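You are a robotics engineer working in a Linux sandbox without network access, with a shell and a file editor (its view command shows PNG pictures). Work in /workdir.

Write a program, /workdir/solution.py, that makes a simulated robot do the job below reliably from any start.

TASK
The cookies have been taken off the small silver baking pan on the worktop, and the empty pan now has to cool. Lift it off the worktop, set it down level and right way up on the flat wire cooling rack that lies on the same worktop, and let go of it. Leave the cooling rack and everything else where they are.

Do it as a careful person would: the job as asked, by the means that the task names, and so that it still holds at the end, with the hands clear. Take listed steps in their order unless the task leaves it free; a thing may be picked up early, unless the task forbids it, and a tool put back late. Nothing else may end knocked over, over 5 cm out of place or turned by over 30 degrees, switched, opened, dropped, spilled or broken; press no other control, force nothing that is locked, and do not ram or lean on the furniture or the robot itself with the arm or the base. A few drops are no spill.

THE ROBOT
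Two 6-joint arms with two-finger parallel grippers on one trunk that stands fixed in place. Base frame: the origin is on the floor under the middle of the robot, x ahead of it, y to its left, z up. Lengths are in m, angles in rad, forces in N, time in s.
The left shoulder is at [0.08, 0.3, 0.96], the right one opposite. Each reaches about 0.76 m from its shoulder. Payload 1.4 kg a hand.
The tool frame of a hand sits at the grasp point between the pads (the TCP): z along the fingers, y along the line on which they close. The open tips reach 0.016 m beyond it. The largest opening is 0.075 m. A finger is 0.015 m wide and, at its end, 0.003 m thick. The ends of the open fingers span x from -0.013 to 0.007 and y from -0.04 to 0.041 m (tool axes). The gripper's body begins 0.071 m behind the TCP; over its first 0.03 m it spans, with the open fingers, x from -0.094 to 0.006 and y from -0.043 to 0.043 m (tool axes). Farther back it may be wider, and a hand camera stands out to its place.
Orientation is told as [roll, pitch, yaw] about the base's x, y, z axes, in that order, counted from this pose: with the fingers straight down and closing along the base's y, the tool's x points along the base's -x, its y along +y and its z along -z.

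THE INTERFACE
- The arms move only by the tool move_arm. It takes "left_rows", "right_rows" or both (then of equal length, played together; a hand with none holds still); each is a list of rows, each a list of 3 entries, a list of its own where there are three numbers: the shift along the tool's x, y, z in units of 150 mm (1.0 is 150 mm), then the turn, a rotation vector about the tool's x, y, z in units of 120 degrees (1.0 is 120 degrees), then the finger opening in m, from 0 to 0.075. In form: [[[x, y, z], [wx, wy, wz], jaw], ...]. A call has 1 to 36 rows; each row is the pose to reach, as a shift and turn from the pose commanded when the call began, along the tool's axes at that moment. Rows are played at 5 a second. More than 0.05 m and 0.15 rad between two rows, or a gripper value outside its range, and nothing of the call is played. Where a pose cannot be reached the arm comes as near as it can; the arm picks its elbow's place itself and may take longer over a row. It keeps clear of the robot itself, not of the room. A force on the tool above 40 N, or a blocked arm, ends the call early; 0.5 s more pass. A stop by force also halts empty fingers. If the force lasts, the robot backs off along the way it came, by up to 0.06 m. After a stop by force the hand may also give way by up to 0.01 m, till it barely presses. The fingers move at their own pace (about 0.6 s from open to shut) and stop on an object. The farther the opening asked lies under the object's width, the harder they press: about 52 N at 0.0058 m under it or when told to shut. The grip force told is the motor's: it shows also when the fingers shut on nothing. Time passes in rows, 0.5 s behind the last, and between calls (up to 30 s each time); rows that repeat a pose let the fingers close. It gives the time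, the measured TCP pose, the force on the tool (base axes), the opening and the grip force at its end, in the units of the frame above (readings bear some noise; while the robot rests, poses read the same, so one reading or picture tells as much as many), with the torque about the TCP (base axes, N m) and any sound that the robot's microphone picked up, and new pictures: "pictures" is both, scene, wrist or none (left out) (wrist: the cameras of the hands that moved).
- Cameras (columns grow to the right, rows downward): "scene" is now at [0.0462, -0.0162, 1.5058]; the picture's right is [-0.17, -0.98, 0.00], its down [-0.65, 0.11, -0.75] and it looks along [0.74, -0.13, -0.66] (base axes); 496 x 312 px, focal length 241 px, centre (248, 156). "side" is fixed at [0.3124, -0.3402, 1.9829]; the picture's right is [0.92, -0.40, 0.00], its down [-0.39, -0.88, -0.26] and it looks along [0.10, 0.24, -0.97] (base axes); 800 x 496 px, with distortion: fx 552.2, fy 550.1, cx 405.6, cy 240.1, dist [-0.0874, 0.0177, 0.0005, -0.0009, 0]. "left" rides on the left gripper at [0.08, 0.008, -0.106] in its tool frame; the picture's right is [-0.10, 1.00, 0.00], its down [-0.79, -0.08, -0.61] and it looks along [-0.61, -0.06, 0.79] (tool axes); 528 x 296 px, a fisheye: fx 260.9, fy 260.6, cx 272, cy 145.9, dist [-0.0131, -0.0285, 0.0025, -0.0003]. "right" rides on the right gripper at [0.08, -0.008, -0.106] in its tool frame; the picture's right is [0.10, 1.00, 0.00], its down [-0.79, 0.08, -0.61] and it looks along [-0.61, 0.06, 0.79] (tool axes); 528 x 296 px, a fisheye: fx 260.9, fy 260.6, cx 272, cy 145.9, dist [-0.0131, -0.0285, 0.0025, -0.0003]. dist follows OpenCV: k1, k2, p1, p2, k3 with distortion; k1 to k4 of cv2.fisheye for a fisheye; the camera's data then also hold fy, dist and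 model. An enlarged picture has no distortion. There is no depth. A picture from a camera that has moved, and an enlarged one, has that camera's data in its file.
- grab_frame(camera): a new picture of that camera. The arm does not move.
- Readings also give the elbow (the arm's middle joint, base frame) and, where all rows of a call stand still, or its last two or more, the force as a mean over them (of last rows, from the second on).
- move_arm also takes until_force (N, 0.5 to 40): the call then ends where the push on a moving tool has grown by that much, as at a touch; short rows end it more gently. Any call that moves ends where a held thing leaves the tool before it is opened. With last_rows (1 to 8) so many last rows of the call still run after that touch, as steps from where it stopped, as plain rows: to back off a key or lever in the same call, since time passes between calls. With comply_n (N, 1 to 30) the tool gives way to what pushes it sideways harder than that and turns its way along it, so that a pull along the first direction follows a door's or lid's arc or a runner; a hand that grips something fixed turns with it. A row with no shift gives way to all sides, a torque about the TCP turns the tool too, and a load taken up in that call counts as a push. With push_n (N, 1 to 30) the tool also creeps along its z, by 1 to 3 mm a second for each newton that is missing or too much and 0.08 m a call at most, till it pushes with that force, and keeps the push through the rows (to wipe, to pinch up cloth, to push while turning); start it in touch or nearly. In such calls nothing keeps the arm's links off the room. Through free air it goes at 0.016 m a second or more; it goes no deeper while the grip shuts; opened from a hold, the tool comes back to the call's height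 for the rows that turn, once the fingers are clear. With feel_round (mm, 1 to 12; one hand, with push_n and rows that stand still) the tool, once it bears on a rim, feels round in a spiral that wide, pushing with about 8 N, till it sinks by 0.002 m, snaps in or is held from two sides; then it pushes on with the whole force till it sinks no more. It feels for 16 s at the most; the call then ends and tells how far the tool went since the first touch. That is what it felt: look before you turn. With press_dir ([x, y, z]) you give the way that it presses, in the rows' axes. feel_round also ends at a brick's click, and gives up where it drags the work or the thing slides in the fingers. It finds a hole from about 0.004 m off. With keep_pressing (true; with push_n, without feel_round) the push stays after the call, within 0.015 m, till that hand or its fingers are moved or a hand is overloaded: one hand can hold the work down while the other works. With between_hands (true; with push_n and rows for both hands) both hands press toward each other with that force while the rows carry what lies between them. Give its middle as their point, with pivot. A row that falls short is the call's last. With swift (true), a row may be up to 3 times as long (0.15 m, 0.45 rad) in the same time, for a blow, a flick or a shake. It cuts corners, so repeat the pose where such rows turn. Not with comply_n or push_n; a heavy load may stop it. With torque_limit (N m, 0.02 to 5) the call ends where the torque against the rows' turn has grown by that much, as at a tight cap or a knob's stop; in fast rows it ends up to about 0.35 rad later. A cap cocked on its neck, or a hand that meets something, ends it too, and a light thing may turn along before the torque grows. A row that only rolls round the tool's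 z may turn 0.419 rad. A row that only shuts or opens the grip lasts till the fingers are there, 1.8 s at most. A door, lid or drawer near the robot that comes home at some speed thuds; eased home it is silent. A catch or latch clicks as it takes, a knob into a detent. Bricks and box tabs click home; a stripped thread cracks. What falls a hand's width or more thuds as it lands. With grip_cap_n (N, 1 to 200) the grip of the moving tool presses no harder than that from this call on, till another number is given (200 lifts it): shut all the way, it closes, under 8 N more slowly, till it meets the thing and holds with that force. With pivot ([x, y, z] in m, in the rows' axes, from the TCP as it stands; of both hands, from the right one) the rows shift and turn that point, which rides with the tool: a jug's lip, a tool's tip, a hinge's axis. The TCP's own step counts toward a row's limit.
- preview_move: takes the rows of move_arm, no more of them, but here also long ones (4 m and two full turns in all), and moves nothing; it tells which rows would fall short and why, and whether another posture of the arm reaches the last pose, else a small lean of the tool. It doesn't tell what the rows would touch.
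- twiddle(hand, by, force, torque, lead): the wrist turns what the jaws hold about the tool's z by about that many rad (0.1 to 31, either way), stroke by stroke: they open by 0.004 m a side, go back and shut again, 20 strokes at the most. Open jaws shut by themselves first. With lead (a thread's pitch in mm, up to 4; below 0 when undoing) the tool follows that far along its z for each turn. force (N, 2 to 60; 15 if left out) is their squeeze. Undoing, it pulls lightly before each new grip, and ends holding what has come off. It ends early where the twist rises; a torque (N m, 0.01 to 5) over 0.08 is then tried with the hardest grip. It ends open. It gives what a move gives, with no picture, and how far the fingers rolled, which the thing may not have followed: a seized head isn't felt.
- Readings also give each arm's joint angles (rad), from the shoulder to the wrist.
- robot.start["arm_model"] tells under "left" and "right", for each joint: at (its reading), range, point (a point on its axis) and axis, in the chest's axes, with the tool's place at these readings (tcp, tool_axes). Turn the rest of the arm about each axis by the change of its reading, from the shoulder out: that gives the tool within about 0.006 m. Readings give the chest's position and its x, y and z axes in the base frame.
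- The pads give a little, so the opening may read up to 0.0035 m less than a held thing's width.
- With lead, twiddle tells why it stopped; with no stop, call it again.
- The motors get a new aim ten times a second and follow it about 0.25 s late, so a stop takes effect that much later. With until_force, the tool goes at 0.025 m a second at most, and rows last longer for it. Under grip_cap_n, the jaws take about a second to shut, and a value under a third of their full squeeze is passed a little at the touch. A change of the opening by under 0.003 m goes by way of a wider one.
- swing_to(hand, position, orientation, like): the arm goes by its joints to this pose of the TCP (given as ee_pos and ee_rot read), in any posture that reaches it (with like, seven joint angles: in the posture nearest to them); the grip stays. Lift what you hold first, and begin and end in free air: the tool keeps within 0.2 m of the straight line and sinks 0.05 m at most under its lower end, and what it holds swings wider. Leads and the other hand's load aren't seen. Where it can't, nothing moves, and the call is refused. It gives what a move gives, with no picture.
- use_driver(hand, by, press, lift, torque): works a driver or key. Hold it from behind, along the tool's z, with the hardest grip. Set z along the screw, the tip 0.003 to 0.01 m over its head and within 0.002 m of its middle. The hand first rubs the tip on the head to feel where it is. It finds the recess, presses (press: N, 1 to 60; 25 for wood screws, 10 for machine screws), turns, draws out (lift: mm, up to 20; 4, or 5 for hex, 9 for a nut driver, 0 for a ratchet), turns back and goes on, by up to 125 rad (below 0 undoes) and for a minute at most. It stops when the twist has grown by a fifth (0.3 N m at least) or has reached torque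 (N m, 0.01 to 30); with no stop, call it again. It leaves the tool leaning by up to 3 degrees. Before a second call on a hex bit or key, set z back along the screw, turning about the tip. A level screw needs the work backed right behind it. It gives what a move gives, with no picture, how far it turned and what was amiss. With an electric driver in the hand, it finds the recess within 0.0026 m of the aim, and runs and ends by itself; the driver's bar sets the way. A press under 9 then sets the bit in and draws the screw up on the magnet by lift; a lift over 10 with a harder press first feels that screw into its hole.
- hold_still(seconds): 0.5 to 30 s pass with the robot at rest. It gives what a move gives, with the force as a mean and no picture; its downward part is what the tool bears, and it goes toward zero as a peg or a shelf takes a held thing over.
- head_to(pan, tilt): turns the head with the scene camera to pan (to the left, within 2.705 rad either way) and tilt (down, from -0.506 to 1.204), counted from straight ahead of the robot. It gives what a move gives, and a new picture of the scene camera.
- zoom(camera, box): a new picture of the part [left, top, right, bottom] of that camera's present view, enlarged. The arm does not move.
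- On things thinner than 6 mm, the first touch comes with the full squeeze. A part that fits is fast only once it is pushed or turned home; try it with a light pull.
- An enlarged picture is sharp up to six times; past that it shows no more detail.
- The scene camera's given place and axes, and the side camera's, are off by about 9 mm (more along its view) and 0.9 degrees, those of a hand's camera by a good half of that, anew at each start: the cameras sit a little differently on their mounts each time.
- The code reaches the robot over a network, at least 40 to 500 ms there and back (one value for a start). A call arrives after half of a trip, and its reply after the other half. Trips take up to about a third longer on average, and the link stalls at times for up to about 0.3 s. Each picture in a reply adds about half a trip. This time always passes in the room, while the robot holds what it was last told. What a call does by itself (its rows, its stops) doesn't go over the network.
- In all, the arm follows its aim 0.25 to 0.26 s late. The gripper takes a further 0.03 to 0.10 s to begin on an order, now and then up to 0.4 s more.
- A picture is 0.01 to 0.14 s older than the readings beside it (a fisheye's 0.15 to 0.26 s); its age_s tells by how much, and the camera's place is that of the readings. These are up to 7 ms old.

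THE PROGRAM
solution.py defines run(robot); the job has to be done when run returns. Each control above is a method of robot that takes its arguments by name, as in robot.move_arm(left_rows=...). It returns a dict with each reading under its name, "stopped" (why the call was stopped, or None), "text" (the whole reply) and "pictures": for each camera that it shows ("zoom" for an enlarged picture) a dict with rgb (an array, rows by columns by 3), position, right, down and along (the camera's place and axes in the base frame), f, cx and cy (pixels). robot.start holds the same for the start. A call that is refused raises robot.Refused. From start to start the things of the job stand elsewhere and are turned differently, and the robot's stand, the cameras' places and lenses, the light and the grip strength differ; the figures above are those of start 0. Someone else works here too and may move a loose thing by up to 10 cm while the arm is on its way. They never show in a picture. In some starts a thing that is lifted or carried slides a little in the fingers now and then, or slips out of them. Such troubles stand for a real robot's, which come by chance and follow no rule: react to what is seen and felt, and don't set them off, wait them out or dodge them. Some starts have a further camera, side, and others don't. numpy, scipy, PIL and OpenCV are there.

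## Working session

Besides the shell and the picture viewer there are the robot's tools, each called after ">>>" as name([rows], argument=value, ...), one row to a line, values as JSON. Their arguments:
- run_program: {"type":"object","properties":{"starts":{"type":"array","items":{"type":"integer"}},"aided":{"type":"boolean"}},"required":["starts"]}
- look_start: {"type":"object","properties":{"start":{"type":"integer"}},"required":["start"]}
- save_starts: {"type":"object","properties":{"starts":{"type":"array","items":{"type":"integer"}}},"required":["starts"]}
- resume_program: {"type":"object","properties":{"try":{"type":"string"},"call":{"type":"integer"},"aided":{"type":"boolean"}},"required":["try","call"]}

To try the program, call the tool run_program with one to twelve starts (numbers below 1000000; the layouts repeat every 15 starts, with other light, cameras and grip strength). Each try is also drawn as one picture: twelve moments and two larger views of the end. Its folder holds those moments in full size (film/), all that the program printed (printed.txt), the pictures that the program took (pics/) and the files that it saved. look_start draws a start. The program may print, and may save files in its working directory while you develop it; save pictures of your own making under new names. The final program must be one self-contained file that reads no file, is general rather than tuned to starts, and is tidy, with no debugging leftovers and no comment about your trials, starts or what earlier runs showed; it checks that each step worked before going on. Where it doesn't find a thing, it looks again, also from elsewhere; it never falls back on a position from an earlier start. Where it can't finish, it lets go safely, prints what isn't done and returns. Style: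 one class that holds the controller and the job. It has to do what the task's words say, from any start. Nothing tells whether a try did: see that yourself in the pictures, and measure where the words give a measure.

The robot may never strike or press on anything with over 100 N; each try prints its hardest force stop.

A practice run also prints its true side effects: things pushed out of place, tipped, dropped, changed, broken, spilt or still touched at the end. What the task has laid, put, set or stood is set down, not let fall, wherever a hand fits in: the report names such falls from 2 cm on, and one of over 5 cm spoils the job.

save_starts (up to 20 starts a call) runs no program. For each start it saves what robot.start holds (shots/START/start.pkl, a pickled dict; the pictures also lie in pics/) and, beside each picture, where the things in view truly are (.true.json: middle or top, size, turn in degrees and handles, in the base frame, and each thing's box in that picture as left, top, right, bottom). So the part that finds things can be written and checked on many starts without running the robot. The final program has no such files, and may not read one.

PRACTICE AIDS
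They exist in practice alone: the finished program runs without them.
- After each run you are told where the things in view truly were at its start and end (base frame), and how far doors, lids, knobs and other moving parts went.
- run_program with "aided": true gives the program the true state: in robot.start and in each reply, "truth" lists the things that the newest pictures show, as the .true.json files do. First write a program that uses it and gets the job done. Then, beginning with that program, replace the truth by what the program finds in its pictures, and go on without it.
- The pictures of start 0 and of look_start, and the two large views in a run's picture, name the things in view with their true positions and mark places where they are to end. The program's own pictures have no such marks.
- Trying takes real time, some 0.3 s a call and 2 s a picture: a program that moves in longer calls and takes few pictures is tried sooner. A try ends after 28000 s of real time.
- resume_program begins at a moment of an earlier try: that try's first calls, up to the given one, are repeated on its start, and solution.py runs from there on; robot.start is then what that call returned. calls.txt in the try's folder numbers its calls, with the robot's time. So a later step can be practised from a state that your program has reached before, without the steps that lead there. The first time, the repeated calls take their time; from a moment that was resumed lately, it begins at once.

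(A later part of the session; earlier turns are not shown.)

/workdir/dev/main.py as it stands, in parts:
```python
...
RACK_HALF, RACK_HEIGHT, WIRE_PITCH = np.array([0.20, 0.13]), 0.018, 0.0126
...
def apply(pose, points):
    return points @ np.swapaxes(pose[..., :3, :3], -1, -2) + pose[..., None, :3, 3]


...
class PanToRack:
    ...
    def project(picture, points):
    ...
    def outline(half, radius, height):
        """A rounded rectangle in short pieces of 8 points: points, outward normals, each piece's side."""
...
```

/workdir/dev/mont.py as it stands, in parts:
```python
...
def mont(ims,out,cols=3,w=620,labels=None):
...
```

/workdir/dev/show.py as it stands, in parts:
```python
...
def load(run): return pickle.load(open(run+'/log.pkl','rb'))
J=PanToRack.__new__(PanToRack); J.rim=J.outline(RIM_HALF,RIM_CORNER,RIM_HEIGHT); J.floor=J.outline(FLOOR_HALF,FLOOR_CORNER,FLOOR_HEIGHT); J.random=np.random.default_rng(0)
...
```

```bash
cd /workdir; python3 dev/show.py runs/011_start0 pinch lift | cut -c1-190
```

```text
16 survey pan [ 538.2 -300.8  910.5] 72 tilt 0.2 q 0.65 0.56 0.36 36 rack [613.  99.] 0 cpu 2.4 scans [40.   9.9  7.8  5.6 25.1 22.9]
   room -399
24 grip right [ 0.  97.8] lean 15 cpu 0.8
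 44 pinch    a 37 out -0.8 al -0.4 bk 22.0 q 0.54 0.43 0.34 n19 nose -3.0 roll  0.3 low -23 gap22.0 gf  0 Fz  1 | err [  1.  -6. -18.] yaw -1 tilt 0 foot   0
 48 pinch    a 37 out -0.2 al  0.5 bk 13.7 q 0.55 0.45 0.33 n19 nose -3.1 roll  0.3 low -23 gap22.0 gf  0 Fz  2 | err [  3.  -5. -17.] yaw -1 tilt 0 foot   0
 52 pinch    a 37 out -0.4 al -1.4 bk  4.8 q 0.55 0.43 0.34 n19 nose -3.1 roll  0.2 low -22 gap22.0 gf  0 Fz  2 | err [  1.  -6. -17.] yaw -1 tilt 0 foot   0
 56 pinch    a 37 out  0.2 al -0.5 bk -0.2 q 0.58 0.47 0.35 n13 nose -3.4 roll  0.3 low -23 gap16.0 gf  0 Fz  1 | err [  1.  -7. -18.] yaw -2 tilt 0 foot   0
 60 pinch    a 37 out  1.0 al  1.2 bk -2.8 q 0.58 0.43 0.35 n14 nose -3.3 roll  0.3 low -22 gap16.0 gf  1 Fz  2 | err [  1.  -5. -16.] yaw -2 tilt 0 foot   0
 64 pinch    a 37 out  0.4 al  0.0 bk -4.2 q 0.58 0.43 0.35 n13 nose -3.4 roll  0.3 low -22 gap16.0 gf  0 Fz  5 | err [  1.  -6. -16.] yaw -2 tilt 0 foot   0
 68 pinch    a 38 out -0.5 al -0.7 bk -5.3 q 0.58 0.45 0.34 n13 nose -3.4 roll  0.4 low -21 gap 7.6 gf 52 Fz  4 | err [  0.  -5. -15.] yaw -2 tilt 0 foot   0
 73 lift     a 38 out  0.9 al -1.0 bk -5.6 q 0.59 0.48 0.35 n13 nose -0.5 roll  0.1 low -16 gap 7.6 gf 52 Fz -1 | err [  0.  -6. -15.] yaw -2 tilt 0 foot   0
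 78 lift     a 37 out  1.3 al -1.6 bk -5.3 q 0.55 0.46 0.33 n13 nose -1.4 roll  0.6 low -14 gap 7.6 gf 52 Fz -5 | err [  1.  -6. -14.] yaw -2 tilt 1 foot  -1
 83 lift     a 42 out -0.4 al -1.0 bk -2.5 q 0.57 0.42 0.34 n13 nose -5.6 roll -0.4 low -10 gap 7.6 gf 53 Fz -5 | err [  1.  -3. -16.] yaw -1 tilt 6 foot   3
 87 lift     a 43 out  0.1 al -0.7 bk -3.1 q 0.63 0.50 0.33 n13 nose  0.5 roll -0.1 low  23 gap 7.6 gf 52 Fz -1 | err [  3.  -4. -16.] yaw -1 tilt 1 foot  39
94 look_down q 0.62 0.61 0.34 21 pan moved [ 7.7 -1.3] rel [ -67.1 -401.1] rack [22.  21.8] [-17.   1.] 0 
146 carried to [0. 0.] 90
152 look_down q 0.55 0.48 0.36 16 pan moved [-6.8 -4.6] rel [-7.5 -4.2] rack [3.8 3.8] [7. 5.] 0 
159 carried to [0. 0.] 90
165 look_down q 0.56 0.25 0.23 20 pan moved [35.8  0.6] rel [35.9  1.8] rack [1.  0.8] [-21.   5.] 0 
181 carried to [0. 0.] 90
187 look_down q 0.53 0.26 0.17 23 pan moved [28.7 -1.9] rel [31.4 -1.7] rack [0.3 0. ] [-395.  305.] 0 
199 carried to [0. 0.] 90
227 survey pan [545.  123.8 929.8] 91 tilt 0.8 q 0.60 0.52 0.27 36 rack [611.  91.] 0 cpu 2.3 scans [ 1.6 40.1 39.8  3.6 11.9  9.6]
   room -17
238 grip left [ 0.  97.8] lean 0 cpu 0.8
258 pinch    a 37 out  0.7 al  1.6 bk 19.1 q 0.61 0.57 0.30 n19 nose -1.6 roll -1.3 low   7 gap22.0 gf  0 Fz  2 | err [ 2. 19. -6.] yaw  2 tilt 0 foot  18
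262 pinch    a 36 out  1.3 al -1.4 bk  9.3 q 0.58 0.53 0.30 n18 nose -1.5 roll -1.3 low   8 gap22.0 gf  0 Fz  1 | err [ 0. 18. -5.] yaw  2 tilt 0 foot  18
266 pinch    a 37 out  1.2 al  1.1 bk  4.0 q 0.58 0.54 0.28 n18 nose -1.7 roll -1.4 low   8 gap22.0 gf  0 Fz  1 | err [ 1. 17. -4.] yaw  1 tilt 0 foot  18
270 pinch    a 37 out -2.0 al -1.2 bk -1.2 q 0.59 0.53 0.30 n15 nose -1.5 roll -1.4 low   8 gap16.0 gf  0 Fz -1 | err [-1. 18. -4.] yaw  1 tilt 0 foot  18
274 pinch    a 37 out -2.2 al  1.9 bk -3.9 q 0.52 0.42 0.30 n15 nose -1.4 roll -1.6 low   9 gap16.0 gf  0 Fz  1 | err [-1. 19. -4.] yaw  2 tilt 0 foot  18
278 pinch    a 37 out -0.1 al  0.7 bk -6.8 q 0.57 0.48 0.31 n13 nose -1.5 roll -1.5 low   8 gap16.0 gf  0 Fz  2 | err [-1. 20. -4.] yaw  2 tilt 0 foot  18
282 pinch    a 38 out -1.5 al -0.1 bk -6.7 q 0.56 0.50 0.30 n13 nose -2.2 roll -1.5 low   7 gap 7.6 gf 52 Fz  1 | err [ 0. 18. -5.] yaw  1 tilt 0 foot  18
287 lift     a 39 out -0.4 al -0.2 bk -6.1 q 0.60 0.53 0.27 n13 nose -0.2 roll  0.4 low  12 gap 7.6 gf 52 Fz  1 | err [ 1. 18. -5.] yaw  1 tilt 0 foot  18
292 lift     a 39 out -0.9 al  0.8 bk -7.4 q 0.59 0.53 0.30 n13 nose  0.1 roll  0.2 low  14 gap 7.6 gf 52 Fz -1 | err [-1. 17. -4.] yaw  1 tilt 0 foot  18
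297 lift     a 39 out -0.5 al  0.8 bk -6.1 q 0.62 0.53 0.28 n13 nose -0.7 roll -0.9 low  15 gap 7.6 gf 52 Fz -5 | err [ 0. 19. -4.] yaw  2 tilt 1 foot  17
301 lift     a 41 out -0.7 al  2.6 bk -7.1 q 0.59 0.53 0.29 n13 nose -2.6 roll -0.6 low  17 gap 7.6 gf 52 Fz -4 | err [-1. 19. -3.] yaw  1 tilt 3 foot  17
305 lift     a 45 out -2.7 al  2.9 bk -4.6 q 0.60 0.53 0.34 n13 nose -3.8 roll  0.1 low  16 gap 7.6 gf 52 Fz -1 | err [-0. 19. -5.] yaw  0 tilt 5 foot  16
309 lift     a 45 out -2.7 al  3.7 bk -4.8 q 0.56 0.50 0.32 n13 nose  0.2 roll -0.6 low  24 gap 7.6 gf 52 Fz -1 | err [ 0. 18. -6.] yaw -1 tilt 2 foot  26
316 look_down q 0.57 0.31 0.34 23 pan moved [-1.3 -0.1] rel [-67.4  32.8] rack [8.6 8.6] [ 7. -1.] 0 
333 carried to [0. 0.] 90
339 look_down q 0.51 0.44 0.36 24 pan moved [ 5.2 -3. ] rel [ 7.5 -3.3] rack [3. 3.] [ 7. -3.] 0 
350 carried to [0. 0.] 90
356 look_down q 0.53 0.47 0.36 24 pan moved [1.7 2.4] rel [2.2 1.1] rack [3.3 3.3] [ 7. -3.] 0 
387 survey pan [613.4  86.5 930.6] 90 tilt 1.5 q 0.60 0.45 0.32 36 rack [613. 101.] 0 cpu 2.3 scans [ 1.7 36.4 14.1  2.3 10.6  9.4]
   room 2
396 grip left [ 0.  97.8] lean 0 cpu 0.8
416 pinch    a 36 out  2.0 al  1.2 bk 15.8 q 0.53 0.50 0.31 n17 nose -0.6 roll -1.2 low   6 gap21.8 gf  0 Fz -2 | err [ 4. 11. -8.] yaw  1 tilt 0 foot  18
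420 pinch    a 38 out -1.7 al  2.6 bk  9.8 q 0.58 0.54 0.27 n19 nose -1.1 roll -1.0 low   6 gap21.8 gf  0 Fz  2 | err [ 6. 12. -8.] yaw  1 tilt 0 foot  18
424 pinch    a 37 out  0.9 al  0.4 bk  4.1 q 0.59 0.52 0.30 n18 nose -1.1 roll -1.4 low   6 gap21.8 gf  0 Fz  1 | err [ 5. 12. -7.] yaw  2 tilt 0 foot  18
428 pinch    a 36 out -0.9 al -3.4 bk -1.4 q 0.60 0.54 0.29 n14 nose -0.8 roll -1.6 low   7 gap15.8 gf  0 Fz -2 | err [ 3. 11. -7.] yaw  1 tilt 0 foot  18
432 pinch    a 38 out -2.5 al  1.4 bk -4.6 q 0.60 0.50 0.30 n14 nose -1.3 roll -1.3 low   7 gap15.8 gf  0 Fz  1 | err [ 3. 11. -7.] yaw  1 tilt 0 foot  18
436 pinch    a 37 out -1.8 al  0.4 bk -5.5 q 0.63 0.53 0.29 n13 nose -1.2 roll -1.4 low   7 gap 7.4 gf 52 Fz  1 | err [ 2. 10. -6.] yaw  1 tilt 0 foot  18
441 lift     a 37 out -1.7 al  0.4 bk -5.2 q 0.62 0.52 0.29 n13 nose  0.1 roll  0.0 low  11 gap 7.4 gf 52 Fz  0 | err [ 2. 10. -6.] yaw  1 tilt 0 foot  18
446 lift     a 37 out -2.0 al  0.1 bk -4.4 q 0.64 0.53 0.28 n13 nose  0.4 roll  0.0 low  11 gap 7.4 gf 52 Fz  0 | err [ 2.  9. -6.] yaw  1 tilt 0 foot  18
451 lift     a 37 out -3.6 al  1.0 bk -4.2 q 0.59 0.53 0.26 n13 nose -0.1 roll -0.4 low  14 gap 7.4 gf 52 Fz -4 | err [ 2. 11. -6.] yaw  2 tilt 1 foot  18
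455 lift     a 41 out -2.3 al  0.3 bk -2.4 q 0.59 0.53 0.33 n13 nose -3.8 roll  0.0 low  12 gap 7.4 gf 52 Fz -5 | err [ 4.  8. -8.] yaw  0 tilt 5 foot  17
459 lift     a 41 out -1.8 al  0.3 bk -2.6 q 0.62 0.54 0.32 n13 nose -1.3 roll -0.4 low  17 gap 7.4 gf 52 Fz -1 | err [ 4.  9. -7.] yaw  0 tilt 2 foot  21
463 lift     a 42 out -1.3 al  0.3 bk -1.7 q 0.61 0.53 0.29 n13 nose  0.7 roll  0.3 low  28 gap 7.4 gf 52 Fz -2 | err [ 6.  8. -8.] yaw  0 tilt 1 foot  35
470 look_down q 0.57 0.47 0.36 21 pan moved [4.8 4. ] rel [  5.1 -10.5] rack [2.8 2.8] [ 3. -9.] 0 
477 carried to [ 0. -0.] 90
483 look_down q 0.53 0.34 0.49 21 pan moved [ 0.2 -2.3] rel [-1.  -5.6] rack [3.5 3.5] [  5. -13.] 0 
490 carried to [0. 0.] 90
496 look_down q 0.52 0.28 0.28 23 pan moved [35.2  0.8] rel [35.9 -1.4] rack [1.8 1.3] [-21. -13.] 0 
508 carried to [0. 0.] 90
514 look_down q 0.56 0.25 0.41 21 pan moved [-33.2  -8.2] rel [-31.1 -10.3] rack [5.1 5.1] [  5. -11.] 0 
526 carried to [0. 0.] 90
557 survey pan [613.8 106.8 930.1] 89 tilt 1.1 q 0.59 0.41 0.32 36 rack [613.  97.] 0 cpu 2.2 scans [ 1.6 41.1 38.3  2.4 10.9  9.3]
   room 6
566 grip left [ 0.  97.8] lean 0 cpu 0.7
590 pinch    a 37 out -3.5 al -0.8 bk 23.2 q 0.58 0.56 0.28 n19 nose -1.4 roll -0.7 low   5 gap22.0 gf  0 Fz -0 | err [  4.  11. -10.] yaw  2 tilt 0 foot  18
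594 pinch    a 37 out -1.4 al -0.1 bk 15.3 q 0.56 0.53 0.28 n19 nose -1.4 roll -1.1 low   5 gap22.0 gf  0 Fz  0 | err [ 4. 10. -9.] yaw  2 tilt 0 foot  18
598 pinch    a 37 out  1.9 al  1.1 bk  7.1 q 0.61 0.53 0.27 n18 nose -1.3 roll -1.3 low   6 gap22.0 gf  0 Fz  0 | err [ 4. 12. -7.] yaw  2 tilt 0 foot  18
602 pinch    a 37 out  3.1 al -0.9 bk  0.5 q 0.66 0.54 0.30 n14 nose -1.4 roll -1.6 low   6 gap16.0 gf  0 Fz -1 | err [ 4. 11. -7.] yaw  2 tilt 0 foot  18
606 pinch    a 37 out -1.1 al  0.1 bk -5.0 q 0.59 0.48 0.30 n15 nose -1.3 roll -1.6 low   6 gap16.0 gf  0 Fz -0 | err [ 2. 11. -6.] yaw  2 tilt 0 foot  18
610 pinch    a 37 out -1.4 al -0.2 bk -5.1 q 0.62 0.50 0.27 n13 nose -1.4 roll -1.8 low   6 gap 7.6 gf 52 Fz -0 | err [ 2. 10. -7.] yaw  2 tilt 0 foot  18
615 lift     a 37 out -1.1 al -0.8 bk -4.6 q 0.61 0.51 0.28 n13 nose  0.0 roll  0.1 low  11 gap 7.6 gf 52 Fz  0 | err [ 2. 10. -7.] yaw  2 tilt 0 foot  18
620 lift     a 37 out -0.6 al  0.8 bk -4.4 q 0.60 0.51 0.28 n14 nose  0.0 roll  0.3 low  11 gap 7.6 gf 52 Fz -1 | err [ 3. 12. -7.] yaw  2 tilt 0 foot  18
625 lift     a 39 out -1.2 al  1.8 bk -3.0 q 0.56 0.49 0.30 n13 nose -1.9 roll  0.1 low  12 gap 7.6 gf 52 Fz -4 | err [ 3. 10. -6.] yaw  1 tilt 2 foot  17
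629 lift     a 42 out -2.0 al  1.9 bk -2.3 q 0.59 0.50 0.33 n13 nose -3.0 roll -0.3 low  13 gap 7.6 gf 52 Fz -4 | err [ 3. 10. -7.] yaw  1 tilt 4 foot  17
633 lift     a 43 out -1.9 al  1.9 bk -1.0 q 0.57 0.50 0.28 n13 nose -1.0 roll  0.0 low  21 gap 7.6 gf 52 Fz -2 | err [ 4.  8. -9.] yaw  1 tilt 2 foot  25
637 lift     a 43 out -0.9 al  0.2 bk  0.6 q 0.56 0.46 0.29 n13 nose  1.2 roll  0.0 low  27 gap 7.6 gf 52 Fz -2 | err [  7.   7. -10.] yaw  1 tilt 1 foot  34
644 look_down q 0.55 0.39 0.41 22 pan moved [4.6 0.7] rel [ 5.5 10.5] rack [3.1 3.1] [ 1. -9.] 0 
651 carried to [0. 0.] 90
657 look_down q 0.49 0.34 0.38 22 pan moved [ 3.9 -2.7] rel [ 1.  -2.8] rack [3. 3.] [ 3. -9.] 0 
689 survey pan [611.2  96.  931. ] 90 tilt 2.0 q 0.57 0.33 0.31 36 rack [613.  99.] 0 cpu 2.3 scans [ 0.8 38.2 27.6  2.3 10.9  9.1]
   room 14
```

```bash
cd /workdir && python3 dev/show.py runs/011_start1 lift carry let_go| cut -c1-190; python3 dev/show.py runs/011_start9 approach lift carry | cut -c1-190
```

```text
16 survey pan [ 521.  -117.4  912.1] 94 tilt 0.9 q 0.63 0.58 0.32 36 rack [601. 155.] 0 cpu 2.4 scans [30.2 27.9  9.3  0.2 22.  21.3]
   room -260
30 grip left [127.8   0. ] lean 15 cpu 0.9
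 83 lift     a 37 out  0.2 al -2.1 bk -2.7 q 0.65 0.57 0.35 n16 nose  0.1 roll -0.1 low   3 gap 7.3 gf 59 Fz -1 | err [ 1. -6.  4.] yaw -2 tilt 0 foot   0
 88 lift     a 37 out  0.3 al -2.6 bk -3.5 q 0.65 0.58 0.35 n16 nose -0.3 roll  1.0 low   5 gap 7.1 gf 59 Fz -3 | err [-0. -5.  5.] yaw -2 tilt 1 foot   0
 93 lift     a 41 out  0.1 al  0.0 bk -2.7 q 0.64 0.55 0.35 n16 nose -4.3 roll  2.3 low  10 gap 7.3 gf 59 Fz -5 | err [ 5. -4.  4.] yaw -1 tilt 5 foot   2
 97 lift     a 41 out  0.7 al -1.8 bk -2.0 q 0.65 0.59 0.35 n15 nose -0.3 roll -0.0 low  26 gap 7.3 gf 59 Fz -1 | err [ 4. -5.  5.] yaw -1 tilt 1 foot  19
101 lift     a 41 out  0.4 al  0.5 bk -3.8 q 0.64 0.55 0.35 n15 nose  0.6 roll  0.5 low  37 gap 7.3 gf 59 Fz -2 | err [ 3. -4.  6.] yaw -2 tilt 1 foot  31
108 look_down q 0.63 0.52 0.38 30 pan moved [-3.4  0.1] rel [ -83.4 -272.4] rack [3.3 3.3] [-3.  1.] 0 
113 carry    a 41 out  1.2 al  0.8 bk -4.1 q 0.62 0.54 0.34 n15 nose  1.3 roll  0.4 low  38 gap 7.3 gf 59 Fz -3 | err [ 3. -4.  6.] yaw -2 tilt 1 foot  31
118 carry    a 41 out  1.3 al  1.1 bk -3.0 q 0.61 0.52 0.34 n15 nose  1.4 roll -0.7 low  40 gap 7.3 gf 59 Fz -1 | err [ 4. -3.  4.] yaw -2 tilt 2 foot  35
123 carry    a 41 out  0.8 al  2.5 bk -1.8 q 0.62 0.55 0.33 n15 nose  1.7 roll  0.6 low  38 gap 7.3 gf 59 Fz -2 | err [ 5. -4.  3.] yaw -3 tilt 2 foot  34
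128 carry    a 41 out  1.6 al  1.3 bk -1.1 q 0.54 0.53 0.33 n15 nose  0.1 roll -0.6 low  36 gap 7.3 gf 59 Fz -1 | err [ 5. -4.  4.] yaw -2 tilt 0 foot  33
133 carry    a 41 out  1.9 al  1.3 bk -3.2 q 0.55 0.49 0.27 n15 nose  0.4 roll -0.0 low  36 gap 7.3 gf 59 Fz -2 | err [ 4. -2.  6.] yaw -3 tilt 0 foot  30
138 carry    a 41 out  1.6 al  1.5 bk -3.1 q 0.45 0.29 0.32 n15 nose  0.3 roll -0.2 low  36 gap 7.3 gf 59 Fz -2 | err [ 4. -4.  7.] yaw -2 tilt 0 foot  29
143 carry    a 41 out  1.0 al  1.3 bk -4.5 q 0.43 0.28 0.32 n15 nose  0.2 roll  0.4 low  36 gap 7.3 gf 59 Fz -2 | err [ 4. -1.  8.] yaw -2 tilt 0 foot  27
148 carry    a 41 out  1.2 al  1.2 bk -3.7 q 0.42 0.30 0.32 n15 nose  0.7 roll  0.2 low  37 gap 7.3 gf 59 Fz -3 | err [ 6. -0.  9.] yaw -2 tilt 1 foot  27
153 carry    a 41 out  1.2 al  0.0 bk -3.1 q 0.45 0.42 0.31 n15 nose  0.4 roll -2.0 low  32 gap 7.3 gf 59 Fz -3 | err [ 4. -1.  8.] yaw -2 tilt 3 foot  21
158 carry    a 42 out  1.8 al -0.9 bk -3.5 q 0.48 0.43 0.29 n15 nose  0.7 roll -0.9 low  35 gap 7.3 gf 59 Fz -3 | err [ 4. -1. 10.] yaw -2 tilt 2 foot  24
163 carry    a 42 out  2.4 al  0.1 bk -2.3 q 0.44 0.32 0.29 n15 nose  2.0 roll -0.4 low  44 gap 7.3 gf 59 Fz -3 | err [5. 1. 8.] yaw -2 tilt 2 foot  34
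165 carried to [-0.  0.] 171
171 look_down q 0.57 0.49 0.32 20 pan moved [ -7.7 -13.5] rel [ -7.3 -13.5] rack [2. 2.] [-3.  1.] 0 
176 carry    a 41 out  2.7 al  1.0 bk -1.5 q 0.50 0.41 0.27 n15 nose  0.5 roll -0.5 low  35 gap 7.3 gf 59 Fz -4 | err [7. 4. 8.] yaw -2 tilt 1 foot  25
181 carry    a 42 out  3.2 al  1.2 bk -0.4 q 0.50 0.43 0.28 n15 nose  0.8 roll  0.1 low  36 gap 7.3 gf 59 Fz -2 | err [7. 4. 8.] yaw -2 tilt 1 foot  28
183 carried to [ 0. -0.] 171
189 look_down q 0.59 0.58 0.33 19 pan moved [-4.9 -3.8] rel [-3.3 -3. ] rack [3. 3.] [-1.  1.] 0 
195 let_go [499.1 201.2 956.1] F [-2.6, 0.0, -1.5] gap 0.0073
196 let_go [501.2 200.7 954. ] F [-3.2, 0.5, -1.6] gap 0.0073
197 let_go [503.1 199.9 952.8] F [-3.9, 0.6, -1.8] gap 0.0071
198 let_go [505.7 199.4 951.4] F [-1.9, -0.1, 0.4] gap 0.0071
199 let_go [511.8 198.7 957.1] F [1.8, -1.1, 0.4] gap 0.0184
200 let_go [502.6 199.7 969.9] F [3.4, -0.4, -0.8] gap 0.0202
201 let_go [484.9 203.1 996.4] F [3.6, 0.0, 0.2] gap 0.0303
202 let_go [ 448.4  204.1 1024.1] F [2.9, -0.6, 1.2] gap 0.0503
217 survey pan [624.9 151.4 928.9] 171 tilt 0.4 q 0.52 0.48 0.32 36 rack [601. 155.] 0 cpu 2.2 scans [ 1.  44.4 44.6  0.2  8.2  8.1]
   room 30
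16 survey pan [ 521.6 -223.   911.4] 88 tilt 0.7 q 0.61 0.48 0.38 36 rack [545. 189.] 90 cpu 2.6 scans [28.2 14.4 10.7  0.5 18.5 23.1]
   room -327
26 grip right [ 0.  97.8] lean 23 cpu 0.8
 30 approach a 33 out  6.6 al -2.7 bk105.6 q 0.55 0.47 0.25 n17 nose  2.1 roll -1.5 low   9 gap75.0 gf  0 Fz  1 | err [  2. -12.  15.] yaw -2 tilt 0 foot   0
 34 approach a 38 out -2.4 al -3.4 bk 72.5 q 0.55 0.49 0.28 n18 nose  1.7 roll -1.3 low   9 gap75.0 gf  0 Fz  0 | err [  0. -13.  15.] yaw -3 tilt 0 foot   0
 38 approach a 37 out -3.0 al  0.3 bk 46.0 q 0.54 0.49 0.28 n18 nose  1.9 roll -0.9 low   9 gap50.1 gf  0 Fz  1 | err [ -1. -12.  14.] yaw -3 tilt 0 foot   0
 42 approach a 37 out  0.8 al -0.7 bk 27.4 q 0.50 0.43 0.30 n18 nose  2.1 roll -0.8 low   9 gap30.0 gf  0 Fz  2 | err [ -2. -13.  14.] yaw -3 tilt 0 foot   0
 74 lift     a 38 out  0.1 al  3.2 bk-10.9 q 0.47 0.44 0.33 n12 nose -0.1 roll  0.3 low  16 gap 7.5 gf 52 Fz -3 | err [-5. -7. 17.] yaw -3 tilt 0 foot   0
 79 lift     a 38 out  0.0 al  3.5 bk -9.1 q 0.49 0.42 0.29 n12 nose -1.9 roll -0.1 low  16 gap 7.5 gf 52 Fz -5 | err [-3. -8. 15.] yaw -4 tilt 2 foot  -1
 84 lift     a 41 out -1.4 al  4.1 bk -8.0 q 0.46 0.42 0.30 n12 nose -4.8 roll  0.6 low  22 gap 7.8 gf 52 Fz -6 | err [-3. -6. 15.] yaw -3 tilt 6 foot   3
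 88 lift     a 43 out -0.7 al  6.3 bk -8.4 q 0.50 0.39 0.30 n12 nose -1.0 roll -0.2 low  48 gap 7.8 gf 52 Fz -1 | err [-5. -4. 17.] yaw -4 tilt 2 foot  29
95 look_down q 0.63 0.53 0.37 22 pan moved [1.8 1.2] rel [ -21.6 -410.8] rack [19.3 19.3] [-1. -1.] 0 
100 carry    a 44 out  0.8 al  6.1 bk -8.1 q 0.51 0.45 0.29 n12 nose  0.9 roll  0.2 low  52 gap 7.8 gf 52 Fz -3 | err [-4. -5. 17.] yaw -5 tilt 1 foot  33
105 carry    a 43 out  1.0 al  5.6 bk -7.7 q 0.48 0.41 0.31 n12 nose  1.3 roll  0.5 low  46 gap 7.8 gf 52 Fz -4 | err [-4. -3. 19.] yaw -5 tilt 2 foot  24
110 carry    a 44 out  1.4 al  6.4 bk -7.4 q 0.49 0.38 0.31 n12 nose  1.7 roll -0.2 low  54 gap 7.8 gf 52 Fz -1 | err [-5. -1. 19.] yaw -5 tilt 3 foot  30
115 carry    a 43 out  0.6 al  6.3 bk -8.6 q 0.49 0.39 0.32 n12 nose  1.8 roll  0.4 low  48 gap 7.8 gf 52 Fz -3 | err [-8. -1. 20.] yaw -5 tilt 3 foot  21
120 carry    a 44 out  1.3 al  6.8 bk -8.6 q 0.53 0.40 0.31 n13 nose  1.2 roll  0.2 low  52 gap 7.8 gf 52 Fz -4 | err [-8.  1. 22.] yaw -5 tilt 3 foot  24
125 carry    a 44 out  0.5 al  6.4 bk -9.6 q 0.49 0.30 0.32 n13 nose  1.0 roll -0.3 low  52 gap 7.8 gf 52 Fz -4 | err [-11.   1.  23.] yaw -5 tilt 3 foot  24
130 carry    a 43 out -2.4 al  7.1 bk -8.1 q 0.47 0.35 0.30 n13 nose  2.2 roll -0.3 low  45 gap 7.8 gf 52 Fz -4 | err [-13.   1.  22.] yaw -6 tilt 3 foot  18
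135 carry    a 43 out -0.2 al  7.4 bk -9.7 q 0.54 0.41 0.30 n13 nose  0.7 roll  0.5 low  52 gap 7.8 gf 52 Fz -4 | err [-14.   4.  25.] yaw -4 tilt 4 foot  20
140 carry    a 44 out  0.5 al  8.7 bk-10.5 q 0.53 0.39 0.30 n13 nose  0.7 roll  0.2 low  50 gap 7.8 gf 52 Fz -4 | err [-16.   5.  26.] yaw -5 tilt 4 foot  17
142 carried to [0. 0.] 0
148 look_down q 0.56 0.48 0.30 19 pan moved [ 2.  -8.5] rel [ 1.4 -5.1] rack [2.3 2.3] [ 3. -7.] 0 
153 carry    a 44 out  0.6 al  8.7 bk-11.0 q 0.54 0.43 0.30 n13 nose  0.8 roll -1.7 low  46 gap 7.8 gf 52 Fz -0 | err [-14.   1.  26.] yaw -6 tilt 2 foot  17
158 carry    a 44 out  0.5 al  8.8 bk-11.8 q 0.50 0.34 0.30 n13 nose  1.0 roll -0.4 low  50 gap 7.8 gf 52 Fz -1 | err [-13.   2.  27.] yaw -6 tilt 3 foot  17
160 carried to [-30.   0.] -0
166 look_down q 0.57 0.44 0.33 18 pan moved [-4.1  3.1] rel [ -6.8 -24.8] rack [2.7 2.7] [1. 1.] 0 
171 carry    a 44 out  1.9 al  8.1 bk-12.4 q 0.52 0.42 0.30 n13 nose  0.6 roll  1.1 low  53 gap 7.8 gf 52 Fz -4 | err [-13.   1.  27.] yaw -6 tilt 5 foot  17
173 carried to [-30.   0.] -0
179 look_down q 0.61 0.55 0.35 18 pan moved [-2.4  1.3] rel [ -3.2 -35.1] rack [2.5 2.5] [1. 3.] 0 
184 carry    a 44 out  1.2 al  8.9 bk-13.2 q 0.51 0.39 0.32 n13 nose  1.1 roll  0.4 low  52 gap 7.8 gf 52 Fz -4 | err [-17.   4.  26.] yaw -6 tilt 4 foot  17
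186 carried to [-30.  -0.] 0
214 survey pan [558.6 163.5 928.6] 88 tilt 0.3 q 0.57 0.48 0.31 36 rack [541. 189.] 90 cpu 2.2 scans [ 1.3 36.5 36.2  0.5  5.9 10.1]
   room 26
```

```bash
cd /workdir && cat > dev/vis.py <<'E'
from show import *; from mont import mont
def draw(pic,pan=None,rack=None,img=None,scale=2):
    im=pic['rgb'][...,::-1].copy()
    if img is not None: im[np.isnan(img)]=im[np.isnan(img)]//2+np.array([60,0,0],np.uint8)
    im=cv2.resize(im,None,fx=scale,fy=scale,interpolation=cv2.INTER_CUBIC)
    def dots(P,col):
        for u,v in J.project(pic,P):
            if abs(u)<2000 and abs(v)<2000: cv2.circle(im,(int((u*scale-.5)*4),int((v*scale-.5)*4)),4,col,-1,cv2.LINE_AA,2)
    if pan is not None:
        for C in (J.rim,J.floor): dots(apply(pan,C[0][:,::4].reshape(-1,3)),(0,0,255))
    if rack is not None: dots(apply(rack,J.outline(RACK_HALF,0.01,0)[0][:,::4].reshape(-1,3)),(0,255,0))
    return im
def lastfit(L,i):
    while L[i]['kind']!='fit': i-=1
    return L[i]
if __name__=='__main__':
    L=load(sys.argv[1]); ims=[]
    for i in map(int,sys.argv[2:]):
        f=lastfit(L,i); e=L[i]
        ims.append(draw(f['args'][0],f['out'][0],e['out'][1] if e['kind'] in('survey','look_down') and e['out'] else None))
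    mont(ims,'pics/m0.png',2,900)
E
python3 dev/vis.py runs/011_start0 152 165 387 496
```

```text
(no output)
```

View /workdir/pics/m0.png

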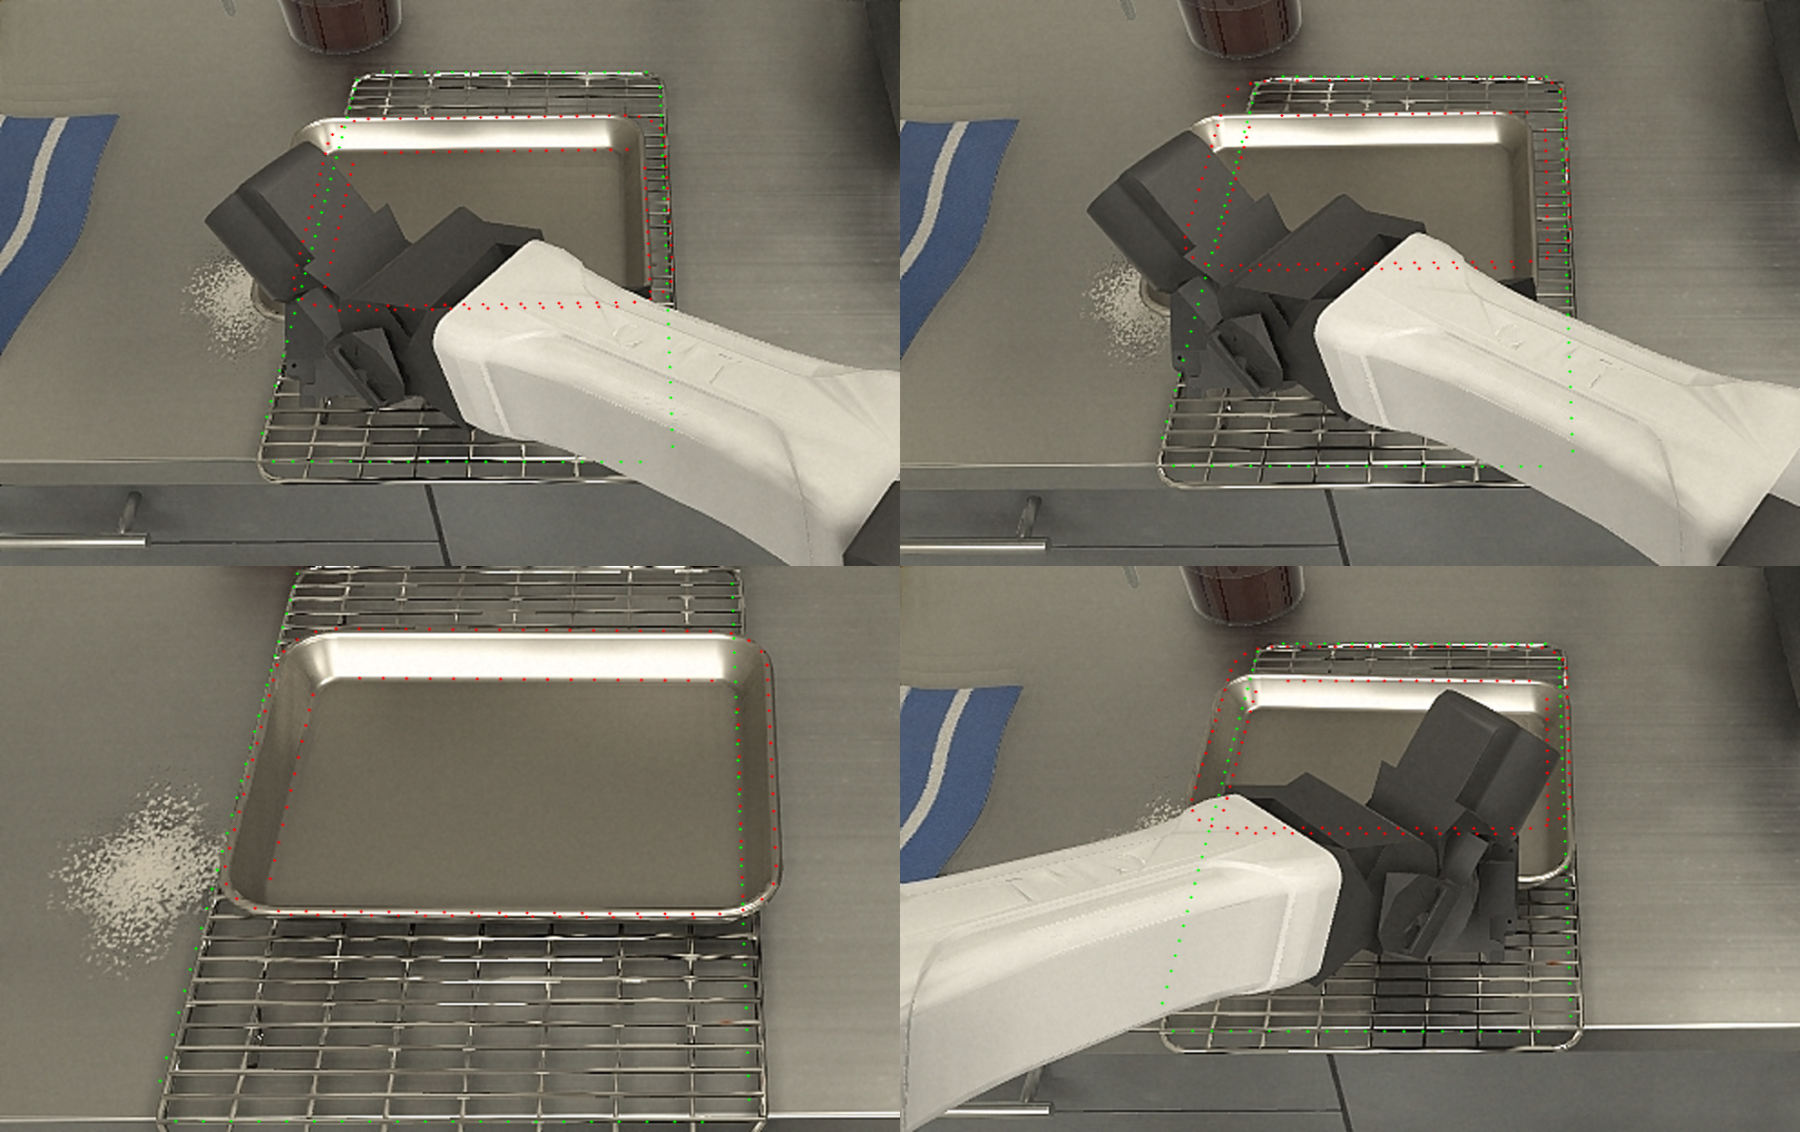

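```bash
cd /workdir && cat > dev/v2.py <<'E'
from vis import *
ims=[]
for run,ids in (('011_start0',None),('011_start1',None),('011_start9',None),('010_start8',None),('010_start5',None)):
    L=load('runs/'+run); S=[i for i,e in enumerate(L) if e['kind']=='sight' and e['held'] is not None]
    end=[i for i,e in enumerate(L) if e['kind']=='carry'][0]; S=[i for i in S if i<end]
    for i in (S[-7],S[-4],S[-1]):
        ims.append(draw(lastfit(L,i)['args'][0],scale=1))
mont(ims,'pics/m0.png',3,600)
E
python3 dev/v2.py
```

```text
(no output)
```

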